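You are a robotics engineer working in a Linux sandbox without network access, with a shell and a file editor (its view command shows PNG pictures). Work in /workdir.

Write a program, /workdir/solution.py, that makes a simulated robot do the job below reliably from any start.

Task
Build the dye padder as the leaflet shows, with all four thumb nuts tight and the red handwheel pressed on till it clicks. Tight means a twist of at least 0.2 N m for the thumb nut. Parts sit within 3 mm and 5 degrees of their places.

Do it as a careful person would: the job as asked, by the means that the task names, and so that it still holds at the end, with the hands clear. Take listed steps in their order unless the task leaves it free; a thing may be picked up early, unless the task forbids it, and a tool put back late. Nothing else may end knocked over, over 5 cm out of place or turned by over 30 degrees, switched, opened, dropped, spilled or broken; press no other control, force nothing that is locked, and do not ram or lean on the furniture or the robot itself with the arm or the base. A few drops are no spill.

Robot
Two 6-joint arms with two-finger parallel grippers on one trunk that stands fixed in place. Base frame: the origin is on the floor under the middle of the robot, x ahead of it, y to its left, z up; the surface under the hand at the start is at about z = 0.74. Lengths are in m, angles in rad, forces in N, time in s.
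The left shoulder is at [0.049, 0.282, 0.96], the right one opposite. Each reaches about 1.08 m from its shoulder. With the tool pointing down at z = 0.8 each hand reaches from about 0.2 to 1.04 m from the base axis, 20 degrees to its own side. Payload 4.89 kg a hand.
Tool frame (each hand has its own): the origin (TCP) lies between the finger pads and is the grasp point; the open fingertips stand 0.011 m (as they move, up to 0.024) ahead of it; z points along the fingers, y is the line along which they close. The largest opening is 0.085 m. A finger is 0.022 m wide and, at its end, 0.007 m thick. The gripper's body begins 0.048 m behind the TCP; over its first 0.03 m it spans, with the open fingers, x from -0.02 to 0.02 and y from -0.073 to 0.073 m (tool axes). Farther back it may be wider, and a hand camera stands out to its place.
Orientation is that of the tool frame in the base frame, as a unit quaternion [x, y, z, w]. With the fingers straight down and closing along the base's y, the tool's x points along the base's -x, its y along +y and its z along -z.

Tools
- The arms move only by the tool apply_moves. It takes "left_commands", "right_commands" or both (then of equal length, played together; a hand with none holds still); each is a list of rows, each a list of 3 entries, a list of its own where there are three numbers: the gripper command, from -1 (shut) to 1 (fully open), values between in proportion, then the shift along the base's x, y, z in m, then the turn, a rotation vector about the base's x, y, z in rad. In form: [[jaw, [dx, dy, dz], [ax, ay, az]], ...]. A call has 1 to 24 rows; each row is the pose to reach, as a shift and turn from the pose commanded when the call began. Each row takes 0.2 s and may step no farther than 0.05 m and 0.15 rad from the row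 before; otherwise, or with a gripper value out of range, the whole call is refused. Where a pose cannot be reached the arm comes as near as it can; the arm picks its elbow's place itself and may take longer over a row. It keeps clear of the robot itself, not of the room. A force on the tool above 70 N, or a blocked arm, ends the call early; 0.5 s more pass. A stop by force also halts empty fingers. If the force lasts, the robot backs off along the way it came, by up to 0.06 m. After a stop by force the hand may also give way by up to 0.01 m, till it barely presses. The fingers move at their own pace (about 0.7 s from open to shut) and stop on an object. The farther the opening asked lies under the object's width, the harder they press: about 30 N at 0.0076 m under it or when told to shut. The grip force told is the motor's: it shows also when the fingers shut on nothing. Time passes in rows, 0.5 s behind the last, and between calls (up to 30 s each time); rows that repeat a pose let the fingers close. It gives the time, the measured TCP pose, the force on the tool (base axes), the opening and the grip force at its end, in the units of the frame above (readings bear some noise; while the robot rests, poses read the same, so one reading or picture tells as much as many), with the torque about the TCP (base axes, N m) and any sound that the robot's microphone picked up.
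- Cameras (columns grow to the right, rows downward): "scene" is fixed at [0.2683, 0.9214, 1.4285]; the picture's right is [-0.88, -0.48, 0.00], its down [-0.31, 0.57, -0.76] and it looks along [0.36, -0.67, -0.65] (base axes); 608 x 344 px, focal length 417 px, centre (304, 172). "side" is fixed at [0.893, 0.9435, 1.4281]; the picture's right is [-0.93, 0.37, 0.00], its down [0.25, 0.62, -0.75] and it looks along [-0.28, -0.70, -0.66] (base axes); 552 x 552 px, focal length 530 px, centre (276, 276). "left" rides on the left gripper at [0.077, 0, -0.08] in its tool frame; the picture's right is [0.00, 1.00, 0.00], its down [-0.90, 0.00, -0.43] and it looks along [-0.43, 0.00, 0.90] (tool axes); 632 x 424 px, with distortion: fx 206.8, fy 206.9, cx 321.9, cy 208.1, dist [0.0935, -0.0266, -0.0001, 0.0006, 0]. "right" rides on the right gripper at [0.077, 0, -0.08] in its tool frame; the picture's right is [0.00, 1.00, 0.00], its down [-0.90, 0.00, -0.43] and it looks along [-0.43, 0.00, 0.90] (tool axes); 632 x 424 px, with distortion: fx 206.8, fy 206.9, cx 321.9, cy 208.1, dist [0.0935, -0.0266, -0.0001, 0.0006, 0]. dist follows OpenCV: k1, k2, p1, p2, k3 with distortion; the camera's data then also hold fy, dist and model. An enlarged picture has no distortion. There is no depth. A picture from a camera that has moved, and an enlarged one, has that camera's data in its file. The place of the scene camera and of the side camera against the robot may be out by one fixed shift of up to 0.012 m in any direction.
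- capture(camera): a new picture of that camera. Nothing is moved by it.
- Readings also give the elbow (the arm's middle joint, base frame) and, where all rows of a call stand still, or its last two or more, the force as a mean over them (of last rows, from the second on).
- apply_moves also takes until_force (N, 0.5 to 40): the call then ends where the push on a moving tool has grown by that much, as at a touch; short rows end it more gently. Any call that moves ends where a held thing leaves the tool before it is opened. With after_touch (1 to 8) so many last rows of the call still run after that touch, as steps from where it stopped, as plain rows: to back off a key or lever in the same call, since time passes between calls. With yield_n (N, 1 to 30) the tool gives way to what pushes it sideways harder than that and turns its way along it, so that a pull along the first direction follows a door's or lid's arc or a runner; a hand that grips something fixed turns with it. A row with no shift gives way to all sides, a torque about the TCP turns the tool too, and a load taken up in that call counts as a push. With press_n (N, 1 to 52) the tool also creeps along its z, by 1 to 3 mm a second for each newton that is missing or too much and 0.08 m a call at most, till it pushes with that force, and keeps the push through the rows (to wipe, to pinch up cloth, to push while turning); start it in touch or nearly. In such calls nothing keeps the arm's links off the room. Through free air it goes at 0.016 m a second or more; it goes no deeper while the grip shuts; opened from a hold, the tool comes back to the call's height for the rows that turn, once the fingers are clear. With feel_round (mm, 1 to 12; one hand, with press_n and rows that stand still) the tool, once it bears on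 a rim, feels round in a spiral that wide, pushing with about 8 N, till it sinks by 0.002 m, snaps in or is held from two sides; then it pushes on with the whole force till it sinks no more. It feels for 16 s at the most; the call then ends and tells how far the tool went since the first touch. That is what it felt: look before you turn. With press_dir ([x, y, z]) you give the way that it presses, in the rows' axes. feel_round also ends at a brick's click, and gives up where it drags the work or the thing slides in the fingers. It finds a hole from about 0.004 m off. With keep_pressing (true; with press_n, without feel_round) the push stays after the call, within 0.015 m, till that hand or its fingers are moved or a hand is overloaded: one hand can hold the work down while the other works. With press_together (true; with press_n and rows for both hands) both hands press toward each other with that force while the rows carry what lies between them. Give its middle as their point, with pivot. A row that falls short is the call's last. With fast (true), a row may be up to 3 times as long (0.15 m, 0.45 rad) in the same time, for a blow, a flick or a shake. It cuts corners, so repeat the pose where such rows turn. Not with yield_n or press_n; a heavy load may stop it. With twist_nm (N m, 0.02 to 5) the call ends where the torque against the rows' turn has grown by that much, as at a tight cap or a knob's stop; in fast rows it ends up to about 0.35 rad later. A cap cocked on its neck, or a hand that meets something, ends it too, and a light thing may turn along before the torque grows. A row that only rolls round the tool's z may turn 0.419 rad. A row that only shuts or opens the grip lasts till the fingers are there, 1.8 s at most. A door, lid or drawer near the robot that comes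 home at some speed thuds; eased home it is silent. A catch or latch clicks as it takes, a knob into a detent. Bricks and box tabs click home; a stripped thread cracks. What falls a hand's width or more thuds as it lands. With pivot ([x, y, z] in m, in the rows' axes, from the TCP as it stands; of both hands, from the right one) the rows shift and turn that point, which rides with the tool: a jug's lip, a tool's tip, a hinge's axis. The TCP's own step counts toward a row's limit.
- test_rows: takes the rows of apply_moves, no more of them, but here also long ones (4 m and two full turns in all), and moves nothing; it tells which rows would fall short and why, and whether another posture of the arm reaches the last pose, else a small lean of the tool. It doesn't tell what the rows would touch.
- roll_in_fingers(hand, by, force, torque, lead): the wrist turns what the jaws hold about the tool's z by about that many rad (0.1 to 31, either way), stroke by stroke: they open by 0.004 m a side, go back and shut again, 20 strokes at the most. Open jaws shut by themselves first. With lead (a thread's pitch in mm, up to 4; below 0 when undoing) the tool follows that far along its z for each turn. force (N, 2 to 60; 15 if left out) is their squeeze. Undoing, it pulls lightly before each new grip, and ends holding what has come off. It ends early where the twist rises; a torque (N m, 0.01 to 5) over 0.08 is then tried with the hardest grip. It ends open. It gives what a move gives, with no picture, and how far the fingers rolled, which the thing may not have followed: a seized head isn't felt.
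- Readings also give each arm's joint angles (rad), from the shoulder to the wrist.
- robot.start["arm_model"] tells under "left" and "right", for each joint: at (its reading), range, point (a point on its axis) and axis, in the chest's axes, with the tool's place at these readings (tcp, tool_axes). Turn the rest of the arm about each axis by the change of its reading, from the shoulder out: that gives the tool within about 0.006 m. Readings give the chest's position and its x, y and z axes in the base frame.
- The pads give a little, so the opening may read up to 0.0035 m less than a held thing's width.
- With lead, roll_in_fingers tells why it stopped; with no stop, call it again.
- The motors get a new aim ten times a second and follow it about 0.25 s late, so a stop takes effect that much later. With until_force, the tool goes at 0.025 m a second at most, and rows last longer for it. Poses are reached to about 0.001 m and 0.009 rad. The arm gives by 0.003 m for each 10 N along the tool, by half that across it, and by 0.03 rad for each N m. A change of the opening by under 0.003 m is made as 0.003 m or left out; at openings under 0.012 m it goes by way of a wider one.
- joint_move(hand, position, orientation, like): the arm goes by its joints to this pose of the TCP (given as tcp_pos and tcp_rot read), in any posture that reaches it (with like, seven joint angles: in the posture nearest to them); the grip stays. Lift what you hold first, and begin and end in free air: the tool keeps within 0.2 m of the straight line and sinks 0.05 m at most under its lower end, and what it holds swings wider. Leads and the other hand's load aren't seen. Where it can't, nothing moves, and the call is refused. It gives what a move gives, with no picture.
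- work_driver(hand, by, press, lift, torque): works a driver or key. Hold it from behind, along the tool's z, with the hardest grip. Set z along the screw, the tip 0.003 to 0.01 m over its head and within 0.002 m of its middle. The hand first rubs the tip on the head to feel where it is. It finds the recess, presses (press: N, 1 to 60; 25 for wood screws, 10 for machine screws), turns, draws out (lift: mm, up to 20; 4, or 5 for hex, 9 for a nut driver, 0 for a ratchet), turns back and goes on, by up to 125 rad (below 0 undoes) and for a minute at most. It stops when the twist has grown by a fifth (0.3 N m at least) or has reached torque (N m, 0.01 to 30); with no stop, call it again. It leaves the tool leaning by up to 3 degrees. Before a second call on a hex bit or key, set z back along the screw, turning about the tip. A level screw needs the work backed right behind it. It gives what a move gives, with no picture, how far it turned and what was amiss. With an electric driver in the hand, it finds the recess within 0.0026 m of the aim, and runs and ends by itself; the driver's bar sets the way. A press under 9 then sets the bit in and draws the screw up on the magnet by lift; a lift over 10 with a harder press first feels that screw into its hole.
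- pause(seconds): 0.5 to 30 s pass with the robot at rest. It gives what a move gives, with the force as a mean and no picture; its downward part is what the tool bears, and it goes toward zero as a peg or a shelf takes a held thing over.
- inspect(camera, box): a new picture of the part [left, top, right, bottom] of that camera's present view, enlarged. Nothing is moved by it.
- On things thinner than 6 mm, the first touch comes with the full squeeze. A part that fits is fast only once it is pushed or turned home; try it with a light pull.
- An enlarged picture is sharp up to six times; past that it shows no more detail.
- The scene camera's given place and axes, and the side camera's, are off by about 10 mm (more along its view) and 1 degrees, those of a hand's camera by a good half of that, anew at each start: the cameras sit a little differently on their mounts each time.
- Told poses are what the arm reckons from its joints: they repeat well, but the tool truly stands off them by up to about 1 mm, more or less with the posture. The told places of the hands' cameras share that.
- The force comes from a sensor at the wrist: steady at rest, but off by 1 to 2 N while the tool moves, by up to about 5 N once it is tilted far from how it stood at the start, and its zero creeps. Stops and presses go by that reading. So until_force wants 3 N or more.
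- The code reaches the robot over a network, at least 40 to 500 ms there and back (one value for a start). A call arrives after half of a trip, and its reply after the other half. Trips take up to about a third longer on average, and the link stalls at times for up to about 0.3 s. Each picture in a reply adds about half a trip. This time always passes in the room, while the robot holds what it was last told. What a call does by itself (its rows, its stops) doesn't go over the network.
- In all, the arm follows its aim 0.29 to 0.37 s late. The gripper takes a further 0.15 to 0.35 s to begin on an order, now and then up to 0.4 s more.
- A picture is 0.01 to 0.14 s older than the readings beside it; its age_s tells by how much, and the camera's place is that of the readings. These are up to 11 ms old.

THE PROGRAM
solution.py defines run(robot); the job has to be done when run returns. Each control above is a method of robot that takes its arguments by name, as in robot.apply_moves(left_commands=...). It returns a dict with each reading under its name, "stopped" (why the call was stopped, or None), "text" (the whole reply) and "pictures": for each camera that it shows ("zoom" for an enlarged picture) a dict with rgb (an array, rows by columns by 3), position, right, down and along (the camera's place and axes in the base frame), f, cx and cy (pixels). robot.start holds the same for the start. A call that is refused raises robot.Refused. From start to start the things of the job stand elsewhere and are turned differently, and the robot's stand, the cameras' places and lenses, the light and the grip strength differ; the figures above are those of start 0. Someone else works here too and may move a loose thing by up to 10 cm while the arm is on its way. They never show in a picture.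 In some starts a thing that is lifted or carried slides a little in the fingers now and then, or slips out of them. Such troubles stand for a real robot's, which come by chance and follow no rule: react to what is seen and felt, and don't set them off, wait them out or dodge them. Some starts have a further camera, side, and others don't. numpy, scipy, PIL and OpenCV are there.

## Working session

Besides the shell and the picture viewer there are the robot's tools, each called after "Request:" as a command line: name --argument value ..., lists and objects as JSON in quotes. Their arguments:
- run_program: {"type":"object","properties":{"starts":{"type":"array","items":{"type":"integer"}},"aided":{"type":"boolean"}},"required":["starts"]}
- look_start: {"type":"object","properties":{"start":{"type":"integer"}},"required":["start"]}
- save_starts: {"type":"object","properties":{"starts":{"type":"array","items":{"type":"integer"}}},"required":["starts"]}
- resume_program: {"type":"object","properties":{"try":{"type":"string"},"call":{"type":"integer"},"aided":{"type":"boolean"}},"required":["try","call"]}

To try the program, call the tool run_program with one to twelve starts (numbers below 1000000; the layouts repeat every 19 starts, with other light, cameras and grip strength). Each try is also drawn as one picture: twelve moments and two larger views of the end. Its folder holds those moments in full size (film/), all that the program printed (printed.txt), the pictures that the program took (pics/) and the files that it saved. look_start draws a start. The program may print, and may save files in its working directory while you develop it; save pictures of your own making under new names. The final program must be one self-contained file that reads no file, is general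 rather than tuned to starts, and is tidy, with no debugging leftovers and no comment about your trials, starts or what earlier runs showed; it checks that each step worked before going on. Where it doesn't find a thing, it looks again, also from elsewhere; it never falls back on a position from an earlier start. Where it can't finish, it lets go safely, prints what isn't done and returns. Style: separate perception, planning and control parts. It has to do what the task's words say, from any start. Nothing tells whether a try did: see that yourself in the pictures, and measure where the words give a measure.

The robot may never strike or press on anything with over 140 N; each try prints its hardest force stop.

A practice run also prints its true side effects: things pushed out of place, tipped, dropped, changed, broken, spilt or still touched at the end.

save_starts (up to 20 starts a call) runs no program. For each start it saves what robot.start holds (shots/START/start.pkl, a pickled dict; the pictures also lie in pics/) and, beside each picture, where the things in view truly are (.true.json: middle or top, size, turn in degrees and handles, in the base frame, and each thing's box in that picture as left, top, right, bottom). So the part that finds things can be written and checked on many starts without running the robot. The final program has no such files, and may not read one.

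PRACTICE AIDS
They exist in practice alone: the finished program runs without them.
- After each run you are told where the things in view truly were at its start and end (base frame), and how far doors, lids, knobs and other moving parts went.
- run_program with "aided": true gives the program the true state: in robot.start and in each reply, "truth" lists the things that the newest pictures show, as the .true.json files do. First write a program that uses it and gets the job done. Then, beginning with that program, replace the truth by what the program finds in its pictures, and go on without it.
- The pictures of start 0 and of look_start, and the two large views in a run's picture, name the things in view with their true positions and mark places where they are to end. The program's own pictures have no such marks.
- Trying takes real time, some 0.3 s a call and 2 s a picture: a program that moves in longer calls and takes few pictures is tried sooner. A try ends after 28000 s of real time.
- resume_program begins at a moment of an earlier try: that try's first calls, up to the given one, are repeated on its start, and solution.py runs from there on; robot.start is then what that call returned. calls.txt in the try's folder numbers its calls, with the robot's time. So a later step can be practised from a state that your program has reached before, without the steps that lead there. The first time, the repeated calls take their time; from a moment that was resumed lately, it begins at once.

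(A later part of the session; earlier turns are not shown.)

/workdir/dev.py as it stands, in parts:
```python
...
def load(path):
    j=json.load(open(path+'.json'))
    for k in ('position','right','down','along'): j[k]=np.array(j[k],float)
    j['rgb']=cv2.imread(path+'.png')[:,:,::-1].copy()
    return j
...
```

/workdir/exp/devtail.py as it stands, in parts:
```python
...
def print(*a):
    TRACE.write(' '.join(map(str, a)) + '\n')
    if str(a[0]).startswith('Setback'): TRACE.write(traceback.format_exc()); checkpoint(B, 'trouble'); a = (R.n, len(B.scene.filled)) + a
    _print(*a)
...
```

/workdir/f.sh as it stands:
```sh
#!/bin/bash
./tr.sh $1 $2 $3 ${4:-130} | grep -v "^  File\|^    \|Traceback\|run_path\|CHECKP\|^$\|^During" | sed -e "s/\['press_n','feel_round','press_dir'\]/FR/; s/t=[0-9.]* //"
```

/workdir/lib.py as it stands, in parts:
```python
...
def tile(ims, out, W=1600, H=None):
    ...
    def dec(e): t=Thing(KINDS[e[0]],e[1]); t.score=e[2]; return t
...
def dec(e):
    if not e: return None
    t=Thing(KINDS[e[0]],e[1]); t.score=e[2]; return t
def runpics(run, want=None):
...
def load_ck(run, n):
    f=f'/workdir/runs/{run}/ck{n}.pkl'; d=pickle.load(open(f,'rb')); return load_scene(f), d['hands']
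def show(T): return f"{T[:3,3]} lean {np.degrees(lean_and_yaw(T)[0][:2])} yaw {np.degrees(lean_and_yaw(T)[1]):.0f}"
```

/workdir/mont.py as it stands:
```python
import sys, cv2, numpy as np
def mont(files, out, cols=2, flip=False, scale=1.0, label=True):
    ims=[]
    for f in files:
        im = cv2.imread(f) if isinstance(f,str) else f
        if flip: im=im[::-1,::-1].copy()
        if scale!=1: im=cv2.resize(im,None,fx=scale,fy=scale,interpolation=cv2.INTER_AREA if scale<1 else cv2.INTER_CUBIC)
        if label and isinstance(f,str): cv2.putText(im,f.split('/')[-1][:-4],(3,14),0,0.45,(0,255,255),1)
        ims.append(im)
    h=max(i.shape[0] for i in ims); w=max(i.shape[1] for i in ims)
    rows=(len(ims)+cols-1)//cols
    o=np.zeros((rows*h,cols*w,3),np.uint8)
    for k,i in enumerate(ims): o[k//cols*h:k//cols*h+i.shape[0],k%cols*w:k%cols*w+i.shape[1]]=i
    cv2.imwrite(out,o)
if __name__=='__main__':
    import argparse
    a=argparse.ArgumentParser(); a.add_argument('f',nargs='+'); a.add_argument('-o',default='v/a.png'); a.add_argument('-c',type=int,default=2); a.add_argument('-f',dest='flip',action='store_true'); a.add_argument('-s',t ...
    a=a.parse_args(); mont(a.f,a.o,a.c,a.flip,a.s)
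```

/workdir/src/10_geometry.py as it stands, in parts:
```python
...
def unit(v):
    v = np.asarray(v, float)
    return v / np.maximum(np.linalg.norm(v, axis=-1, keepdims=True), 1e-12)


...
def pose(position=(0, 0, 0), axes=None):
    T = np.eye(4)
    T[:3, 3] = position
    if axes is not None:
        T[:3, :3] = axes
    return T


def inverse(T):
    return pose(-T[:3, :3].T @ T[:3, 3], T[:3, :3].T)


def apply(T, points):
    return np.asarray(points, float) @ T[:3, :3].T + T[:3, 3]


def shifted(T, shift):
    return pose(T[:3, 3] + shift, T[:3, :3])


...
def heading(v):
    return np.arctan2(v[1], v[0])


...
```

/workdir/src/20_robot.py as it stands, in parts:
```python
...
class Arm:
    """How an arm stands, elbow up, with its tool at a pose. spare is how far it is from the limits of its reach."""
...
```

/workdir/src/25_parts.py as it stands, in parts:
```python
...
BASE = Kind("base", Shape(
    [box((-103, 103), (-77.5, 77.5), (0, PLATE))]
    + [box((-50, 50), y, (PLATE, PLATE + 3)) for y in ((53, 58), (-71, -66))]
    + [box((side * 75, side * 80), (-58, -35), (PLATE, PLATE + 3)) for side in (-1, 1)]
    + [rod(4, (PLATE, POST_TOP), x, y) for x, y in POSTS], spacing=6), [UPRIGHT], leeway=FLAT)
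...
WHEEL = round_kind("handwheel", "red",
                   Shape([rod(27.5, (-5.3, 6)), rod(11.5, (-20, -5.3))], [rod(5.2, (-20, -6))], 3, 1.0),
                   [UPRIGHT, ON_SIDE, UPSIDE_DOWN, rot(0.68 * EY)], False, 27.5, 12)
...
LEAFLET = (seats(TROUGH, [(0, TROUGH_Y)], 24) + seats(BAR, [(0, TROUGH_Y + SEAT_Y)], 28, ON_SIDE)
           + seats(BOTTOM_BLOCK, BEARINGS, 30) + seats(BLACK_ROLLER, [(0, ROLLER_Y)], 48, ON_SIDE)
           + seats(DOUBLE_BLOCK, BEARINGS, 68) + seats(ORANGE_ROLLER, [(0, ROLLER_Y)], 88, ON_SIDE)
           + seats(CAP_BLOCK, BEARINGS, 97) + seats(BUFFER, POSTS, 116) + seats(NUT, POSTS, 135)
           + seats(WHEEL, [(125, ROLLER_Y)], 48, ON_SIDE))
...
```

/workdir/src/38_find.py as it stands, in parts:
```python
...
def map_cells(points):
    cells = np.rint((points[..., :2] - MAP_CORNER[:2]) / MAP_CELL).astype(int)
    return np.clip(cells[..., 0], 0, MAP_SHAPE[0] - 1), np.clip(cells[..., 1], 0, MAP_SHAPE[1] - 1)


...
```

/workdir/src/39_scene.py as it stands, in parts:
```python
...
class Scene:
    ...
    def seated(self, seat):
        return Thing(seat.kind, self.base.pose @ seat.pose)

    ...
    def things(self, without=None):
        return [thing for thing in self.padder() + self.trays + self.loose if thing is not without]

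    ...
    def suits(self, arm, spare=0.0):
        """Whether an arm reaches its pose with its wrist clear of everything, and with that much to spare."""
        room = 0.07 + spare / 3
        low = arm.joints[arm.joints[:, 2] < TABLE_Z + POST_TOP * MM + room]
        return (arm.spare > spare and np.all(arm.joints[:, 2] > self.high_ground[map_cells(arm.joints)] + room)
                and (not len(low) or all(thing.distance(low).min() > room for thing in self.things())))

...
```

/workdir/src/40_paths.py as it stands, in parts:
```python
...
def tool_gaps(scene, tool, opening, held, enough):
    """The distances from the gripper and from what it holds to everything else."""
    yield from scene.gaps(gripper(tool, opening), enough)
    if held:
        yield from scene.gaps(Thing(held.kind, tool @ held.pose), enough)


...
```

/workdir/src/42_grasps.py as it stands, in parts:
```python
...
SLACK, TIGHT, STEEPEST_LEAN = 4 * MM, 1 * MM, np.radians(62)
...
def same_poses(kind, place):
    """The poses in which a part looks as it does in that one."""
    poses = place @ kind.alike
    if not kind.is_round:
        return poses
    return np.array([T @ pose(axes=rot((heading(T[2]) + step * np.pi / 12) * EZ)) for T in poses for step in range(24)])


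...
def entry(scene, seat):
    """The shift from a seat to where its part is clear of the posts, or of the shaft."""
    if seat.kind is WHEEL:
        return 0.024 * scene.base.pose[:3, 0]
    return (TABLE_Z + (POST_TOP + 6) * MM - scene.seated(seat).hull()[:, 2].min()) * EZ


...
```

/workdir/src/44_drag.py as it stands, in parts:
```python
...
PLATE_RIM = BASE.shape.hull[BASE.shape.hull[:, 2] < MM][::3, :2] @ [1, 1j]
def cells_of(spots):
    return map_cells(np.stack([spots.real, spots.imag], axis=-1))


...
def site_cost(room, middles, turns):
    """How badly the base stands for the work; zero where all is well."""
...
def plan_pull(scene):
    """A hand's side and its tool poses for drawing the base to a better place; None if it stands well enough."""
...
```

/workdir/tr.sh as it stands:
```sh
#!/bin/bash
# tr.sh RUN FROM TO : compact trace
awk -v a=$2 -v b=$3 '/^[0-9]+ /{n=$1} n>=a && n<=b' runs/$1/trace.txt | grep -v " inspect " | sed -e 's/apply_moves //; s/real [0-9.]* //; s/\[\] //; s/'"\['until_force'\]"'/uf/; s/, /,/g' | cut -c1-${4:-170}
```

View /workdir/runs/027_start394/film.png

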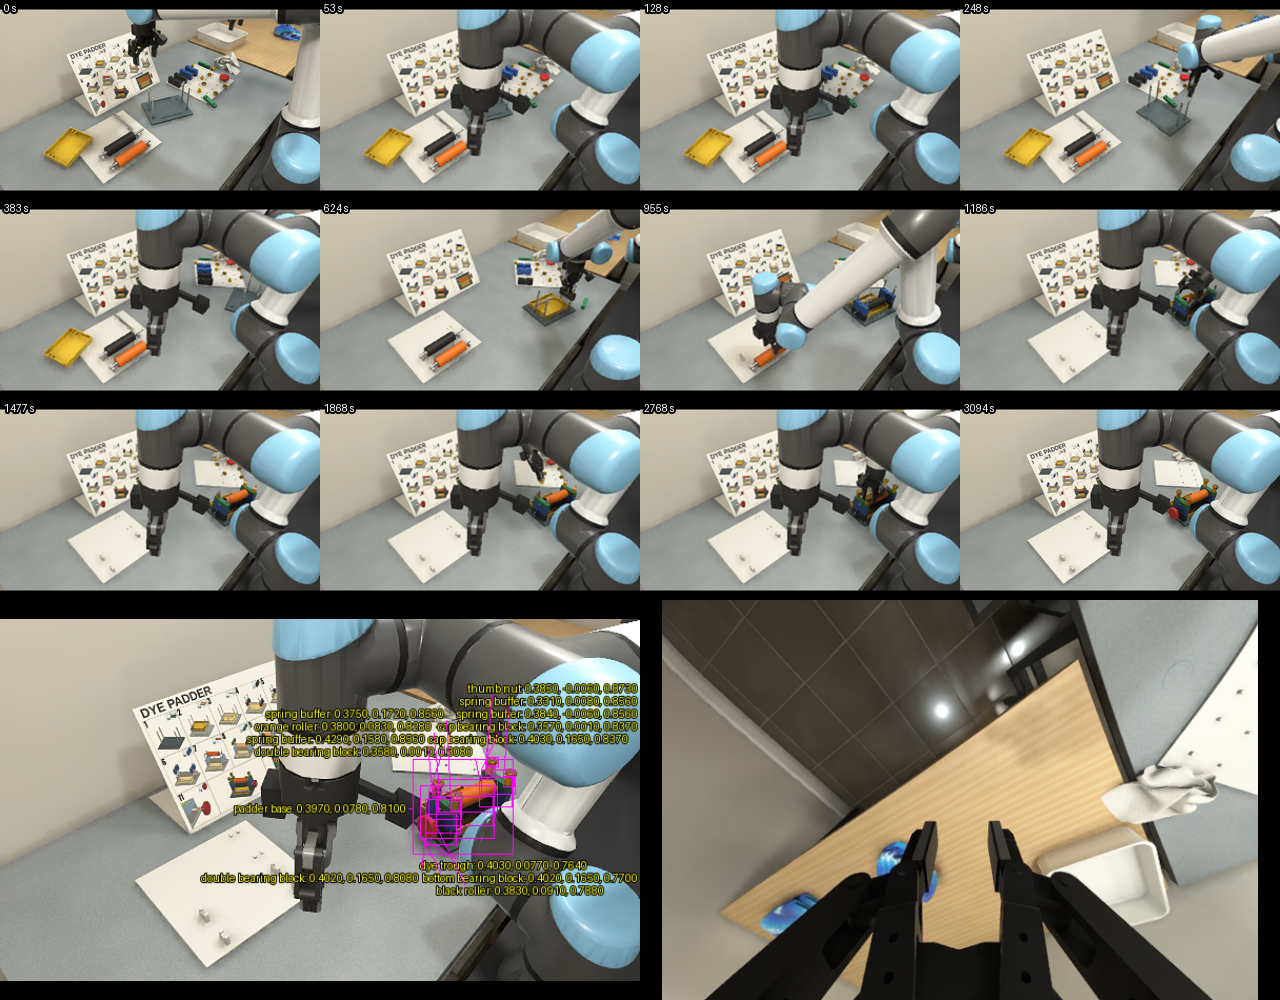

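```bash
cd /workdir && grep -n "Setback\|FOUND\|CHECKP" runs/027_start394/trace.txt | cut -c1-700 | head -40; ./f.sh 027_start394 120 182 130
```

```text
115:FOUND base 0.76 (616 288 741); thumb nut 0.87 (629 -101 757); cap block 0.86 (491 105 757); trough 0.85 (734 733 759); cap block 0.84 (720 -181 750); bottom block 0.82 (719 105 767); orange roller 0.81 (526 596 770); bottom block 0.81 (719 55 767); thumb nut 0.80 (599 -1 758); handwheel 0.79 (544 -120 767); dip bar 0.79 (693 494 754); spring buffer 0.79 (580 69 759); spring buffer 0.78 (759 -111 758); spring buffer 0.77 (656 -180 748); double block 0.77 (719 -45 769); black roller 0.76 (592 591 771); double block 0.76 (719 5 769); spring buffer 0.75 (640 -43 758); thumb nut 0.75 (503 -60 757); thumb nut 0.74 (506 29 758)
116:CHECKPOINT 114 surveyed filled 0
185:Setback: the base is no longer where it was seen.
201:CHECKPOINT 176 trouble filled 0
281:FOUND base 0.81 (366 -24 740); bottom block 0.85 (632 -54 766); orange roller 0.84 (526 596 770); trough 0.84 (734 733 760); handwheel 0.84 (604 -302 767); thumb nut 0.83 (572 -173 757); double block 0.82 (693 -132 767); cap block 0.82 (756 -242 750); thumb nut 0.82 (658 -233 756); cap block 0.81 (290 -78 749); thumb nut 0.81 (481 -206 756); double block 0.81 (662 -93 768); bottom block 0.80 (601 -14 766); thumb nut 0.80 (533 -279 757); spring buffer 0.80 (514 -132 757); spring buffer 0.79 (767 -157 758); spring buffer 0.79 (631 -181 757); dip bar 0.78 (693 494 754); black roller 0.76 (592 591 770); spring buffer 0.73 (709 -281 749)
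282:CHECKPOINT 255 surveyed filled 0
306:CHECKPOINT 276 drawn filled 0
347:CHECKPOINT 307  filled 1
386:CHECKPOINT 338  filled 2
430:CHECKPOINT 372  filled 3
471:CHECKPOINT 404  filled 4
514:CHECKPOINT 437  filled 5
554:CHECKPOINT 468  filled 6
598:CHECKPOINT 502  filled 7
638:CHECKPOINT 533  filled 8
680:CHECKPOINT 565  filled 9
756:CHECKPOINT 625  filled 10
795:CHECKPOINT 655  filled 11
833:CHECKPOINT 684  filled 12
874:CHECKPOINT 716  filled 13
883:Setback: no spring buffer is to be had.
899:CHECKPOINT 722 trouble filled 13
980:FOUND base 0.54 (398 78 740); thumb nut 0.84 (658 -233 756); thumb nut 0.84 (533 -279 756); thumb nut 0.83 (481 -206 756); handwheel 0.82 (605 -302 767); thumb nut 0.79 (572 -173 757); spring buffer 0.72 (710 -281 748)
981:CHECKPOINT 802 surveyed filled 13
982:CHECKPOINT 802 drawn filled 13
991:Setback: no spring buffer is to be had.
1007:CHECKPOINT 808 trouble filled 13
1088:FOUND base 0.56 (398 79 740); thumb nut 0.83 (572 -173 757); thumb nut 0.81 (658 -233 756); thumb nut 0.81 (533 -279 757); handwheel 0.79 (604 -302 767); thumb nut 0.76 (481 -206 757); spring buffer 0.68 (710 -281 748)
1089:CHECKPOINT 888 surveyed filled 13
1090:CHECKPOINT 888 drawn filled 13
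1099:Setback: no spring buffer is to be had.
1115:CHECKPOINT 894 trouble filled 13
1196:FOUND base 0.54 (398 79 740); handwheel 0.85 (604 -302 767); thumb nut 0.83 (572 -173 757); thumb nut 0.83 (658 -233 757); thumb nut 0.81 (481 -206 757); thumb nut 0.80 (533 -279 757); spring buffer 0.70 (709 -281 749)
1197:CHECKPOINT 974 surveyed filled 13
1198:CHECKPOINT 974 drawn filled 13
1264:CHECKPOINT 1027  filled 14
1322:CHECKPOINT 1073  filled 15
1382:CHECKPOINT 1121  filled 16
1440:CHECKPOINT 1167  filled 17
1497:CHECKPOINT 1213  filled 18
120 left 5 F[-0.3,0.2,0.4] M[-0.03,-0.04,0.01] w0.0852 g0.1 p[0.668,0.18,0.9714]  
  refit_base base 0.78 seen 1.00 moved [-0.2 -0.1 -0.4 -0.2 -0.7  0.1]
122 left 1 F[-0.2,0.4,0.3] M[-0.06,-0.03,0.02] w0.0236 g0.1 p[0.6679,0.1798,0.9711]  
123 left 10 F[0.1,-0.3,0.6] M[0.04,0.01,0.0] w0.0236 g0.0 p[0.6117,0.385,0.9177]  
124 left 18 uf F[-0.2,0.0,0.3] M[0.02,-0.03,0.01] w0.0236 g0.2 p[0.6122,0.3847,0.8481]  
125 left 1 F[-0.8,0.0,0.2] M[0.06,-0.01,0.02] w0.0079 g35.1 p[0.6119,0.3848,0.848]  
126 left 24 F[13.0,-0.8,-0.2] M[0.09,-0.3,-0.04] w0.0079 g34.8 p[0.3958,0.3049,0.8481]  
127 left 1 F[0.3,-0.4,0.0] M[0.08,0.06,0.0] w0.0236 g0.1 p[0.3959,0.3048,0.8481]  
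128 left 3 F[0.3,-0.6,-0.6] M[0.1,0.05,-0.01] w0.0236 g0.1 p[0.3912,0.305,0.9176]  
129 left 1 F[0.5,-0.3,-0.7] M[0.06,0.07,0.0] w0.0848 g0.0 p[0.3912,0.3049,0.9176]  
130 left 20 F[-0.3,0.0,0.1] M[0.0,-0.05,0.01] w0.0848 g0.1 p[0.5394,0.3937,0.9717]  
132 left 5 F[0.2,0.3,0.1] M[-0.01,0.04,0.03] w0.0848 g0.0 p[0.4432,0.2859,0.9675]  
134 left 5 F[0.0,-0.3,-0.1] M[0.06,0.01,0.0] w0.0848 g0.0 p[0.5383,0.1753,0.9715]  
  refit_base base 0.80 seen 0.98 moved [  -1.   -10.6   -0.1   -0.1   -0.5 -129. ]
136 left 6 F[0.5,-0.3,0.0] M[0.04,0.08,0.0] w0.0848 g0.0 p[0.5406,0.3818,0.9718]  
138 left 5 F[0.2,-0.3,-0.3] M[0.06,0.02,0.0] w0.0848 g0.1 p[0.4425,0.2749,0.9672]  
140 left 5 F[0.1,-0.3,-0.1] M[0.05,0.02,0.01] w0.0848 g0.1 p[0.5349,0.1643,0.9714]  
  refit_base base 0.79 seen 0.98 moved [-0.1  0.2 -0.1  0.2 -0.2  0.1]
142 left 1 F[0.2,-0.5,0.3] M[0.08,0.03,0.02] w0.024 g0.0 p[0.5348,0.1643,0.9714]  
143 left 6 F[0.2,-0.8,0.1] M[0.13,0.03,0.0] w0.024 g0.1 p[0.3938,0.3065,0.9174]  
144 left 18 uf F[0.6,-0.5,0.6] M[0.08,0.07,0.02] w0.024 g0.1 p[0.3943,0.3063,0.848]  
145 left 1 F[-0.9,-1.4,1.2] M[0.02,0.09,0.03] w0.0079 g34.8 p[0.3941,0.3061,0.8481]  
146 left 15 F[-1.0,10.7,0.3] M[0.09,0.09,-0.05] w0.0079 g34.5 p[0.3731,0.17,0.8468]  
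147 left 1 F[0.5,0.0,0.1] M[0.0,0.08,0.01] w0.0236 g0.0 p[0.3731,0.17,0.8468]  
148 left 3 F[0.5,-0.1,-0.4] M[0.02,0.07,0.0] w0.0236 g0.2 p[0.3735,0.1666,0.9176]  
149 left 1 F[0.3,-0.1,-0.3] M[0.02,0.04,-0.01] w0.0852 g0.0 p[0.3734,0.1665,0.9176]  
150 left 6 F[0.0,-0.1,0.3] M[0.03,0.0,0.0] w0.0852 g0.1 p[0.5262,0.3155,0.9715]  
152 left 5 F[0.7,-0.1,0.1] M[0.03,0.11,-0.01] w0.0852 g0.0 p[0.4141,0.2243,0.9674]  
154 left 5 F[-0.1,0.0,0.7] M[0.01,0.01,0.01] w0.0852 g0.0 p[0.4894,0.1005,0.9718]  
  refit_base base 0.80 seen 1.00 moved [   3.8  -10.4    0.3   -0.1   -0.5 -159.4]
156 left 6 F[0.4,-0.5,0.2] M[0.08,0.05,0.01] w0.0852 g0.0 p[0.5317,0.3033,0.9713]  
158 left 5 F[0.7,-0.2,-0.2] M[0.04,0.1,0.0] w0.0852 g0.0 p[0.4181,0.215,0.9681]  
160 left 5 F[-0.3,0.3,-0.1] M[-0.04,-0.03,-0.01] w0.0852 g0.1 p[0.4915,0.0887,0.9711]  
  refit_base base 0.80 seen 1.00 moved [ 0.   0.1 -0.1  0.1 -0.1  0.3]
162 left 1 F[-0.4,0.5,0.5] M[-0.06,-0.04,-0.01] w0.0244 g0.1 p[0.4915,0.0889,0.9712]  
163 left 5 F[-0.1,-0.6,0.1] M[0.08,-0.03,-0.01] w0.0244 g0.1 p[0.5403,0.1538,0.9186]  
164 left 18 uf F[0.5,-0.1,0.1] M[0.02,0.08,-0.01] w0.0244 g0.1 p[0.5404,0.1533,0.848]  
165 left 1 F[1.2,-2.1,0.3] M[0.08,0.03,-0.01] w0.0079 g35.2 p[0.5404,0.153,0.8481]  
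166 left 24 F[10.4,20.5,-0.6] M[0.34,0.24,0.01] w0.0079 g34.3 p[0.4063,-0.0312,0.8473]  
167 left 11 F[7.7,19.6,0.3] M[0.13,0.22,0.05] w0.0079 g34.5 p[0.3431,-0.1199,0.8468]  
168 left 1 F[0.7,0.5,0.0] M[-0.06,0.1,0.0] w0.0236 g0.0 p[0.3432,-0.1198,0.8468]  
169 left 3 F[0.2,-0.1,-0.2] M[0.02,0.02,0.0] w0.0236 g0.1 p[0.3399,-0.1266,0.9185]  
170 left 1 F[0.3,0.0,-0.2] M[0.01,0.05,0.01] w0.0852 g0.0 p[0.3399,-0.1265,0.9184]  
171 left 6 F[0.0,-0.5,0.0] M[0.08,0.0,0.01] w0.0852 g0.1 p[0.4896,0.009,0.9718]  
173 left 5 F[0.6,-0.3,-0.7] M[0.07,0.1,0.0] w0.0852 g0.1 p[0.3473,-0.0104,0.9675]  
175 left 5 F[0.4,0.2,-0.1] M[-0.02,0.06,0.0] w0.0852 g0.0 p[0.3458,-0.1553,0.9716]  
  refit_base base 0.29 seen 0.98 moved [ -7.7   8.5   0.   -0.    0.1 107.9]
Setback: the base is no longer where it was seen.
177 left 24 F[-0.1,-0.1,-0.2] M[0.03,-0.02,-0.01] w0.0852 g0.1 p[0.4768,0.8411,1.0292]  
179 left 4 F[0.1,0.4,0.3] M[-0.05,0.04,-0.01] w0.0852 g0.1 p[0.4758,0.7395,1.0296]  
181 left 4 F[-0.1,0.8,-0.3] M[-0.11,0.0,0.0] w0.0852 g0.1 p[0.4765,0.6405,1.0293]  
```

```bash
cd /workdir && python - <<'EOF'
import json
for t in json.load(open('shots/14/pics/000_scene.true.json'))['things']: print(t['name'],t['centre'],t['size'],t['yaw'],t['tilt'])
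EOF
ls runs/027_start394 runs/027_start394/film; grep -A14 "no clear way" runs/027_start381/trace.txt | head -40;  grep -A14 "no clear way" runs/027_start396/trace.txt | head -20
```

```text
padder base [0.615, 0.289, 0.81] [0.206, 0.155, 0.14] 64.0 0
dye trough [0.733, 0.733, 0.759] [0.146, 0.116, 0.024] 105.0 5
dip bar [0.692, 0.494, 0.754] [0.012, 0.012, 0.136] 86.0 90
bottom bearing block [0.718, 0.105, 0.766] [0.02, 0.08, 0.036] -90.0 0
bottom bearing block [0.718, 0.055, 0.766] [0.02, 0.08, 0.036] -90.0 0
double bearing block [0.718, 0.005, 0.768] [0.02, 0.08, 0.04] -90.0 0
double bearing block [0.718, -0.045, 0.768] [0.02, 0.08, 0.04] -90.0 0
cap bearing block [0.49, 0.105, 0.756] [0.02, 0.08, 0.018] 79.0 10
cap bearing block [0.72, -0.182, 0.75] [0.02, 0.08, 0.018] -85.0 90
black roller [0.59, 0.581, 0.77] [0.04, 0.04, 0.215] 176.0 90
orange roller [0.524, 0.596, 0.77] [0.04, 0.04, 0.194] 176.0 90
spring buffer [0.579, 0.069, 0.758] [0.018, 0.018, 0.02] -135.0 0
spring buffer [0.655, -0.181, 0.749] [0.018, 0.018, 0.02] 4.0 90
spring buffer [0.758, -0.111, 0.758] [0.018, 0.018, 0.02] 143.0 0
spring buffer [0.639, -0.043, 0.758] [0.018, 0.018, 0.02] 177.0 0
thumb nut [0.598, -0.001, 0.755] [0.026, 0.026, 0.014] -61.0 0
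runs/027_start394:
calls.txt
ck1027.pkl
ck1073.pkl
ck1121.pkl
ck114.pkl
ck1167.pkl
ck1213.pkl
ck1260.pkl
ck176.pkl
ck255.pkl
ck276.pkl
ck307.pkl
ck338.pkl
ck372.pkl
ck404.pkl
ck437.pkl
ck468.pkl
ck502.pkl
ck533.pkl
ck565.pkl
ck625.pkl
ck655.pkl
ck684.pkl
ck716.pkl
ck722.pkl
ck802.pkl
ck808.pkl
ck888.pkl
ck894.pkl
ck974.pkl
film
film.png
lens.pkl
pics
pics.pkl
printed.txt
solution.py
trace.txt

runs/027_start394/film:
00_0s.png
01_53s.png
02_128s.png
03_248s.png
04_383s.png
05_624s.png
06_955s.png
07_1186s.png
08_1477s.png
09_1868s.png
10_2768s.png
11_3094s.png
Setback: there is no clear way for the arm.
Traceback (most recent call last):
  File "solution.py", line 2011, in build
    self.work(VIEW_OFFSETS[len(setbacks) % len(VIEW_OFFSETS)])
    ~~~~~~~~~^^^^^^^^^^^^^^^^^^^^^^^^^^^^^^^^^^^^^^^^^^^^^^^^^
  File "solution.py", line 1997, in work
    self.mount(seat)
    ~~~~~~~~~~^^^^^^
  File "solution.py", line 2090, in g
    r = f(self, *a, **k); after(self, r); return r
  File "solution.py", line 1965, in mount
    self.bring(seat, sorted((part for part in self.scene.loose if part.kind is seat.kind), key=score_of)[::-1])
    ~~~~~~~~~~^^^^^^^^^^^^^^^^^^^^^^^^^^^^^^^^^^^^^^^^^^^^^^^^^^^^^^^^^^^^^^^^^^^^^^^^^^^^^^^^^^^^^^^^^^^^^^^^^
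  File "solution.py", line 1933, in bring
    self.insert(hand, seat, goal)
--
    raise OutOfReach("there is no clear way for the arm")
<run_path>.OutOfReach: there is no clear way for the arm
CHECKPOINT 784 trouble filled 18
785 apply_moves left 24 [] t=2135.8 real 13.4 F[-0.1, -0.2, 1.7] M[0.01, -0.13, -0.05] w0.0543 g24.0 p[0.3694, 0.0121, 0.8305]  
786 apply_moves left 4 [] t=2137.4 real 5.0 F[-0.2, 0.9, 2.5] M[-0.13, -0.21, 0.03] w0.0543 g24.8 p[0.3558, 0.0001, 0.8131]  
787 inspect left 0 [] t=None real 2.9 FNone MNone wNone gNone pNone  
  held handwheel 0.74 seen 1.00 moved [ 0.   0.1 -0.  -0.  -1.9  1.5]
788 apply_moves left 2 [] t=2138.8 real 2.2 F[-0.3, 0.5, 2.3] M[-0.09, -0.21, 0.0] w0.0543 g24.5 p[0.3558, 0.0001, 0.8132]  
789 apply_moves left 9 ['until_force'] t=2141.4 real 5.9 F[0.0, 0.9, 1.9] M[-0.13, -0.16, 0.04] w0.0543 g24.4 p[0.3562, -0.0, 0.7782]  
790 apply_moves left 6 ['until_force'] t=2143.3 real 2.4 F[-0.4, 0.4, 3.3] M[-0.08, -0.22, 0.0] w0.0543 g24.5 p[0.3562, -0.0001, 0.7736]  TOUCH
791 apply_moves left 1 [] t=2144.7 real 1.7 F[-0.8, 0.7, 2.6] M[-0.1, -0.27, 0.02] w0.0621 g0.0 p[0.3563, -0.0002, 0.7736]  
792 apply_moves left 4 [] t=2146.3 real 2.6 F[-0.3, 0.0, 1.5] M[-0.03, -0.14, -0.05] w0.0621 g0.0 p[0.356, -0.0, 0.8133]  
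793 apply_moves left 1 [] t=2147.8 real 1.8 F[0.0, 0.1, 1.3] M[-0.05, -0.08, -0.05] w0.0853 g0.2 p[0.356, -0.0, 0.8133]  
794 apply_moves left 24 [] t=2153.4 real 11.3 F[-0.7, -0.1, 1.7] M[-0.01, -0.13, -0.04] w0.0853 g0.1 p[0.4333, 0.541, 1.0288]  
795 apply_moves left 13 [] t=2156.8 real 6.8 F[-0.2, 0.0, 2.4] M[-0.04, -0.02, -0.02] w0.0853 g0.0 p[0.4763, 0.8408, 1.0295]  
796 inspect left 0 [] t=None real 2.0 FNone MNone wNone gNone pNone  
Setback: there is no clear way for the arm.
Traceback (most recent call last):
  File "solution.py", line 2011, in build
    self.work(VIEW_OFFSETS[len(setbacks) % len(VIEW_OFFSETS)])
    ~~~~~~~~~^^^^^^^^^^^^^^^^^^^^^^^^^^^^^^^^^^^^^^^^^^^^^^^^^
  File "solution.py", line 1997, in work
    self.mount(seat)
    ~~~~~~~~~~^^^^^^
  File "solution.py", line 2090, in g
    r = f(self, *a, **k); after(self, r); return r
  File "solution.py", line 1965, in mount
    self.bring(seat, sorted((part for part in self.scene.loose if part.kind is seat.kind), key=score_of)[::-1])
    ~~~~~~~~~~^^^^^^^^^^^^^^^^^^^^^^^^^^^^^^^^^^^^^^^^^^^^^^^^^^^^^^^^^^^^^^^^^^^^^^^^^^^^^^^^^^^^^^^^^^^^^^^^^
  File "solution.py", line 1933, in bring
    self.insert(hand, seat, goal)
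--
    raise OutOfReach("there is no clear way for the arm")
<run_path>.OutOfReach: there is no clear way for the arm
CHECKPOINT 775 trouble filled 18
776 apply_moves left 24 [] t=1943.9 real 8.4 F[1.6, 2.2, 1.4] M[-0.34, 0.03, 0.16] w0.0547 g37.5 p[0.3998, 0.0032, 0.9691]  
```

```bash
cd /workdir && grep -A32 "Setback: there is no clear way" runs/027_start381/trace.txt | grep "line\|raise" | tail -5; ./f.sh 027_start381 768 784 130; ./f.sh 027_start396 760 775 130; cat > t66.py <<'EOF'
from lib import *
for run,c in (('027_start381',784),('027_start396',775)):
    sc,H=load_ck(run,c); h=H[1]; held=dec(h['held']); seat=LEAFLET[18]; way=entry(sc,seat); print(run,'base',sc.base.position,np.degrees(heading(sc.base.pose[:3,0])),'tool',show(h['tool']),'spare',Arm(1,h['tool']).spare, 'roll',Arm(1,h['tool']).roll)
    for g in same_poses(WHEEL,sc.seated(seat).pose):
        T=g@inverse(held.pose); T2=shifted(T,way+.01*unit(way))
        if T[2,2]<-np.cos(STEEPEST_LEAN): print('  ',show(T2),'spare %.3f %.3f roll %.2f'%(Arm(1,T).spare,Arm(1,T2).spare,Arm(1,T2).roll),sc.suits(Arm(1,T2)), 'gap %.3f'%min(tool_gaps(sc,T2,h['opening'],held,.018)))
EOF
python t66.py
```

```text
  File "solution.py", line 1764, in align
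  File "solution.py", line 1584, in travel
  File "solution.py", line 1177, in plan_carry
  File "solution.py", line 1159, in plan_travel
    raise OutOfReach("there is no clear way for the arm")
768 left 4 F[1.0,0.1,1.5] M[-0.03,0.17,-0.03] w0.0853 g0.1 p[0.5077,-0.3084,0.8379]  
  refind handwheel 0.76 seen 1.00 moved [  0.3   0.8   1.9 -13.9 -12.1  -0. ]
  refind handwheel 0.76 seen 1.00 moved [ 0.  -0.   0.  -0.1 -0.6  0. ]
770 left 1 F[1.0,0.8,1.8] M[-0.13,0.16,-0.02] w0.0632 g0.1 p[0.5077,-0.3083,0.838]  
771 left 24 F[-0.2,1.8,3.7] M[0.08,-0.36,0.2] w0.0632 g0.1 p[0.5484,-0.1912,0.783]  
772 left 14 uf F[0.7,1.2,3.5] M[0.13,-0.28,0.07] w0.0632 g0.1 p[0.5206,-0.2112,0.7631]  
773 left 1 F[0.2,1.0,3.5] M[0.14,-0.3,0.09] w0.0543 g24.8 p[0.5206,-0.2112,0.7632]  
774 left 2 F[-0.1,0.9,3.4] M[0.14,-0.32,0.09] w0.0543 g24.7 p[0.5206,-0.2112,0.7632]  
775 left 6 F[-0.1,1.2,2.0] M[0.05,-0.23,0.1] w0.0543 g24.3 p[0.5202,-0.2111,0.8031]  
776 left 22 F[0.4,-3.0,0.1] M[0.25,0.04,0.16] w0.0543 g24.2 p[0.298,0.1687,0.7925]  
  held handwheel 0.72 seen 1.00 moved [ 0.  -0.1  0.4 -3.9 17.8 12.1]
  refit_base base 0.80 seen 0.08 moved [ 3.1  1.6  0.  -0.   0.  -2.4]
779 left 21 F[-0.1,-0.5,0.7] M[0.04,-0.01,-0.03] w0.0543 g24.3 p[0.5133,0.3204,0.9707]  
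781 left 5 F[0.0,0.2,1.4] M[-0.03,0.03,-0.02] w0.0543 g24.5 p[0.4015,0.228,0.9661]  
783 left 5 F[0.0,0.4,1.5] M[-0.09,0.03,-0.03] w0.0543 g24.8 p[0.4784,0.1053,0.9712]  
  refit_base base 0.76 seen 0.31 moved [-0.8 -0.7  0.1 -0.  -0.3  7.5]
Setback: there is no clear way for the arm.
760 left 1 F[1.3,1.4,0.7] M[-0.28,0.14,0.01] w0.0631 g0.1 p[0.4835,-0.3752,0.8397]  
761 left 24 F[1.0,3.3,4.0] M[-0.06,-0.42,0.28] w0.0631 g0.0 p[0.5281,-0.2619,0.7891]  
762 left 14 uf F[1.5,3.3,3.7] M[-0.09,-0.34,0.25] w0.0631 g0.0 p[0.4986,-0.2797,0.7691]  
763 left 1 F[1.5,3.1,3.9] M[-0.07,-0.36,0.23] w0.0547 g37.4 p[0.4988,-0.2797,0.7694]  
764 left 2 F[1.3,3.3,4.2] M[-0.05,-0.41,0.25] w0.0547 g38.1 p[0.4988,-0.2797,0.7694]  
765 left 6 F[0.8,3.0,3.1] M[-0.09,-0.36,0.23] w0.0547 g37.8 p[0.4984,-0.2796,0.8093]  
766 left 24 F[0.0,0.7,2.4] M[0.1,-0.06,-0.05] w0.0547 g37.7 p[0.414,0.2512,0.8734]  
767 left 3 F[-0.3,0.4,1.8] M[0.07,-0.07,-0.01] w0.0547 g38.1 p[0.4138,0.2518,0.7872]  
  held handwheel 0.74 seen 1.00 moved [  1.1  -1.1   0.5  51.   45.4 -36.9]
  refit_base base 0.55 seen 0.02 moved [ 1.6 -3.6 -0.  -0.  -0.  11.5]
770 left 14 F[0.3,1.3,0.1] M[-0.28,0.02,0.03] w0.0547 g37.1 p[0.615,0.2325,0.9688]  
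772 left 5 F[1.3,1.3,-0.2] M[-0.23,0.17,0.03] w0.0547 g37.5 p[0.4937,0.1553,0.9656]  
774 left 5 F[0.7,1.1,0.1] M[-0.23,0.06,0.0] w0.0547 g37.9 p[0.5541,0.0233,0.9686]  
  refit_base base 0.68 seen 0.32 moved [-1.   1.1  0.2 -0.5 -0.   5.5]
Setback: there is no clear way for the arm.
027_start381 base [0.44 0.22 0.74] -167.31763709512288 tool [0.48 0.11 0.97] lean [-0.21  0.07] yaw -9 spare 0.12000024350415066 roll 0.22316452226418546
   [0.3  0.17 0.79] lean [  6.84 -30.6 ] yaw 13 spare -0.035 -0.045 roll 0.86 False gap 0.018
   [0.3  0.17 0.79] lean [ -6.23 -33.88] yaw 17 spare -0.084 -0.096 roll 0.80 False gap 0.018
   [0.3  0.17 0.79] lean [-19.08 -37.81] yaw 21 spare -0.120 -0.131 roll 0.74 False gap 0.017
   [0.3  0.17 0.79] lean [-31.58 -42.46] yaw 26 spare -0.123 -0.126 roll 0.64 False gap 0.012
   [0.3  0.17 0.79] lean [ 46.64 -24.84] yaw -1 spare 0.041 -0.052 roll 1.15 False gap 0.012
   [0.3  0.17 0.79] lean [ 33.35 -26.01] yaw 4 spare 0.031 -0.002 roll 1.03 False gap 0.017
   [0.3  0.17 0.79] lean [ 20.06 -27.96] yaw 8 spare 0.017 -0.013 roll 0.94 False gap 0.018
027_start396 base [0.53 0.14 0.74] 132.36774997981962 tool [0.55 0.02 0.97] lean [ 0.34 -0.27] yaw -16 spare 0.1199962946379934 roll 0.18436789720890542
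   [0.41 0.25 0.79] lean [-25.53 -23.18] yaw -48 spare -0.050 -0.085 roll -1.03 False gap 0.018
   [0.41 0.25 0.79] lean [-34.65 -13.72] yaw -43 spare -0.024 -0.052 roll -1.11 False gap 0.017
   [0.41 0.25 0.79] lean [-44.25  -4.82] yaw -38 spare 0.013 -0.010 roll -1.20 False gap 0.012
   [0.41 0.25 0.79] lean [-54.32   3.35] yaw -33 spare 0.055 0.038 roll -1.29 True gap 0.007
   [0.41 0.25 0.79] lean [ -1.73 -54.26] yaw -62 spare -0.025 -0.056 roll -0.98 False gap 0.008
   [0.41 0.25 0.79] lean [ -8.96 -43.49] yaw -57 spare -0.053 -0.089 roll -0.94 False gap 0.012
   [0.41 0.25 0.79] lean [-16.94 -33.12] yaw -52 spare -0.061 -0.100 roll -0.97 False gap 0.017
```

```bash
cd /workdir && cat > t67.py <<'EOF'
from lib import *
sc,_=load_ck('027_start394',114)
P=runpics('027_start394',lambda d:d['call'] in (141,161))
def draw(sc,paths,out):
    room=sc.room(sc.things(sc.base)); im=cv2.cvtColor(np.clip(room*3000+60*(room>0),0,255).astype(np.uint8),cv2.COLOR_GRAY2BGR)
    for T,col in paths:
        c=np.column_stack(map_cells(apply(T,BASE.shape.corners[[0,2,6,4]]))[::-1]).astype(np.int32); cv2.polylines(im,[c],True,col,1)
    return cv2.resize(im[::-1,::-1][110:,130:500],None,fx=2,fy=2,interpolation=cv2.INTER_NEAREST)
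ims=[]
for base in [sc.base.pose]+[p.scene.base.pose for p in P]:
    sc.base.pose=base; room=sc.room(sc.things(sc.base)); m,t=base[:2,3]@[1,1j],base[:2,0]@[1,1j]
    pull=plan_pull(sc); print(base[:2,3],np.degrees(heading(base[:3,0])),'room',room[cells_of(m+t*PLATE_RIM)].min(),'cost',site_cost(room,np.array(m),np.array(t)), pull and (pull[0],pull[1][0][:2,3],pull[1][-1][:2,3]))
    paths=[(base,(0,0,255))]
    if pull: g=inverse(base)@pull[1][0]; paths+=[(T@inverse(g),(0,200,0)) for T in pull[1][::-5]]
    ims.append(draw(sc,paths,None))
tile(ims,'v/a.png',W=1500)
EOF
python t67.py; ./f.sh 027_start391 118 137 120
```

```text
[0.62 0.29] 63.88470889973434 room 0.040492248 cost 1.8554173511760952 (1, array([0.61, 0.38]), array([0.39, 0.3 ]))
[0.49 0.27] 132.6179409991482 room 0.0275 cost 0.8030028237991343 (1, array([0.39, 0.31]), array([0.37, 0.17]))
[0.46 0.21] 174.43926444984325 room 0.0 cost 0.29999998211860657 (1, array([0.54, 0.15]), array([ 0.34, -0.13]))
118 left 5 F[-0.2,-0.8,0.7] M[0.15,-0.04,-0.01] w0.0853 g0.0 p[0.6572,0.2799,0.9679]  
120 left 5 F[-0.8,0.1,0.5] M[-0.01,-0.11,-0.01] w0.0853 g0.0 p[0.7497,0.1701,0.9701]  
  refit_base base 0.82 seen 0.97 moved [ 0.   0.3  0.  -0.4 -0.3 -2.9]
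122 left 1 F[-0.8,0.0,0.4] M[0.0,-0.1,0.0] w0.0235 g0.0 p[0.7496,0.1702,0.9701]  
123 left 20 F[-0.5,-0.8,0.5] M[0.14,-0.08,0.0] w0.0235 g0.1 p[0.7163,0.1839,0.9177]  
124 left 18 uf F[0.3,-0.1,0.6] M[0.0,0.05,-0.01] w0.0235 g0.0 p[0.7163,0.1841,0.8478]  
125 left 1 F[-0.6,-1.0,1.4] M[-0.02,0.11,-0.02] w0.0081 g36.8 p[0.7161,0.1839,0.8477]  
126 left 24 F[12.6,1.9,0.3] M[0.31,0.0,-0.03] w0.0081 g36.3 p[0.4805,0.1852,0.8478]  
127 left 6 F[13.8,3.1,0.2] M[0.06,0.09,-0.05] w0.0081 g36.8 p[0.4214,0.1854,0.8477]  
128 left 1 F[0.6,0.2,-0.1] M[0.0,0.08,0.0] w0.0235 g0.1 p[0.4215,0.1853,0.8478]  
129 left 3 F[0.0,-0.3,0.2] M[0.05,0.01,-0.01] w0.0235 g0.1 p[0.4157,0.1839,0.9182]  
130 left 1 F[0.0,-0.4,0.1] M[0.06,0.01,0.0] w0.0847 g0.1 p[0.4157,0.1839,0.9181]  
131 left 10 F[-0.4,-0.5,0.3] M[0.08,-0.04,0.0] w0.0847 g0.1 p[0.5763,0.314,0.9716]  
133 left 5 F[0.0,0.0,0.6] M[0.02,0.02,0.0] w0.0847 g0.0 p[0.4654,0.2212,0.9672]  
135 left 5 F[-0.3,0.1,0.0] M[-0.02,-0.04,-0.01] w0.0847 g0.0 p[0.5427,0.099,0.9712]  
  refit_base base 0.29 seen 1.00 moved [  3.9  -6.8   0.1  -0.2   0.  -32.9]
Setback: the base is no longer where it was seen.
137 left 18 F[-0.6,-0.5,0.1] M[0.08,-0.09,-0.01] w0.0847 g0.1 p[0.478,0.84,1.0294]  
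```

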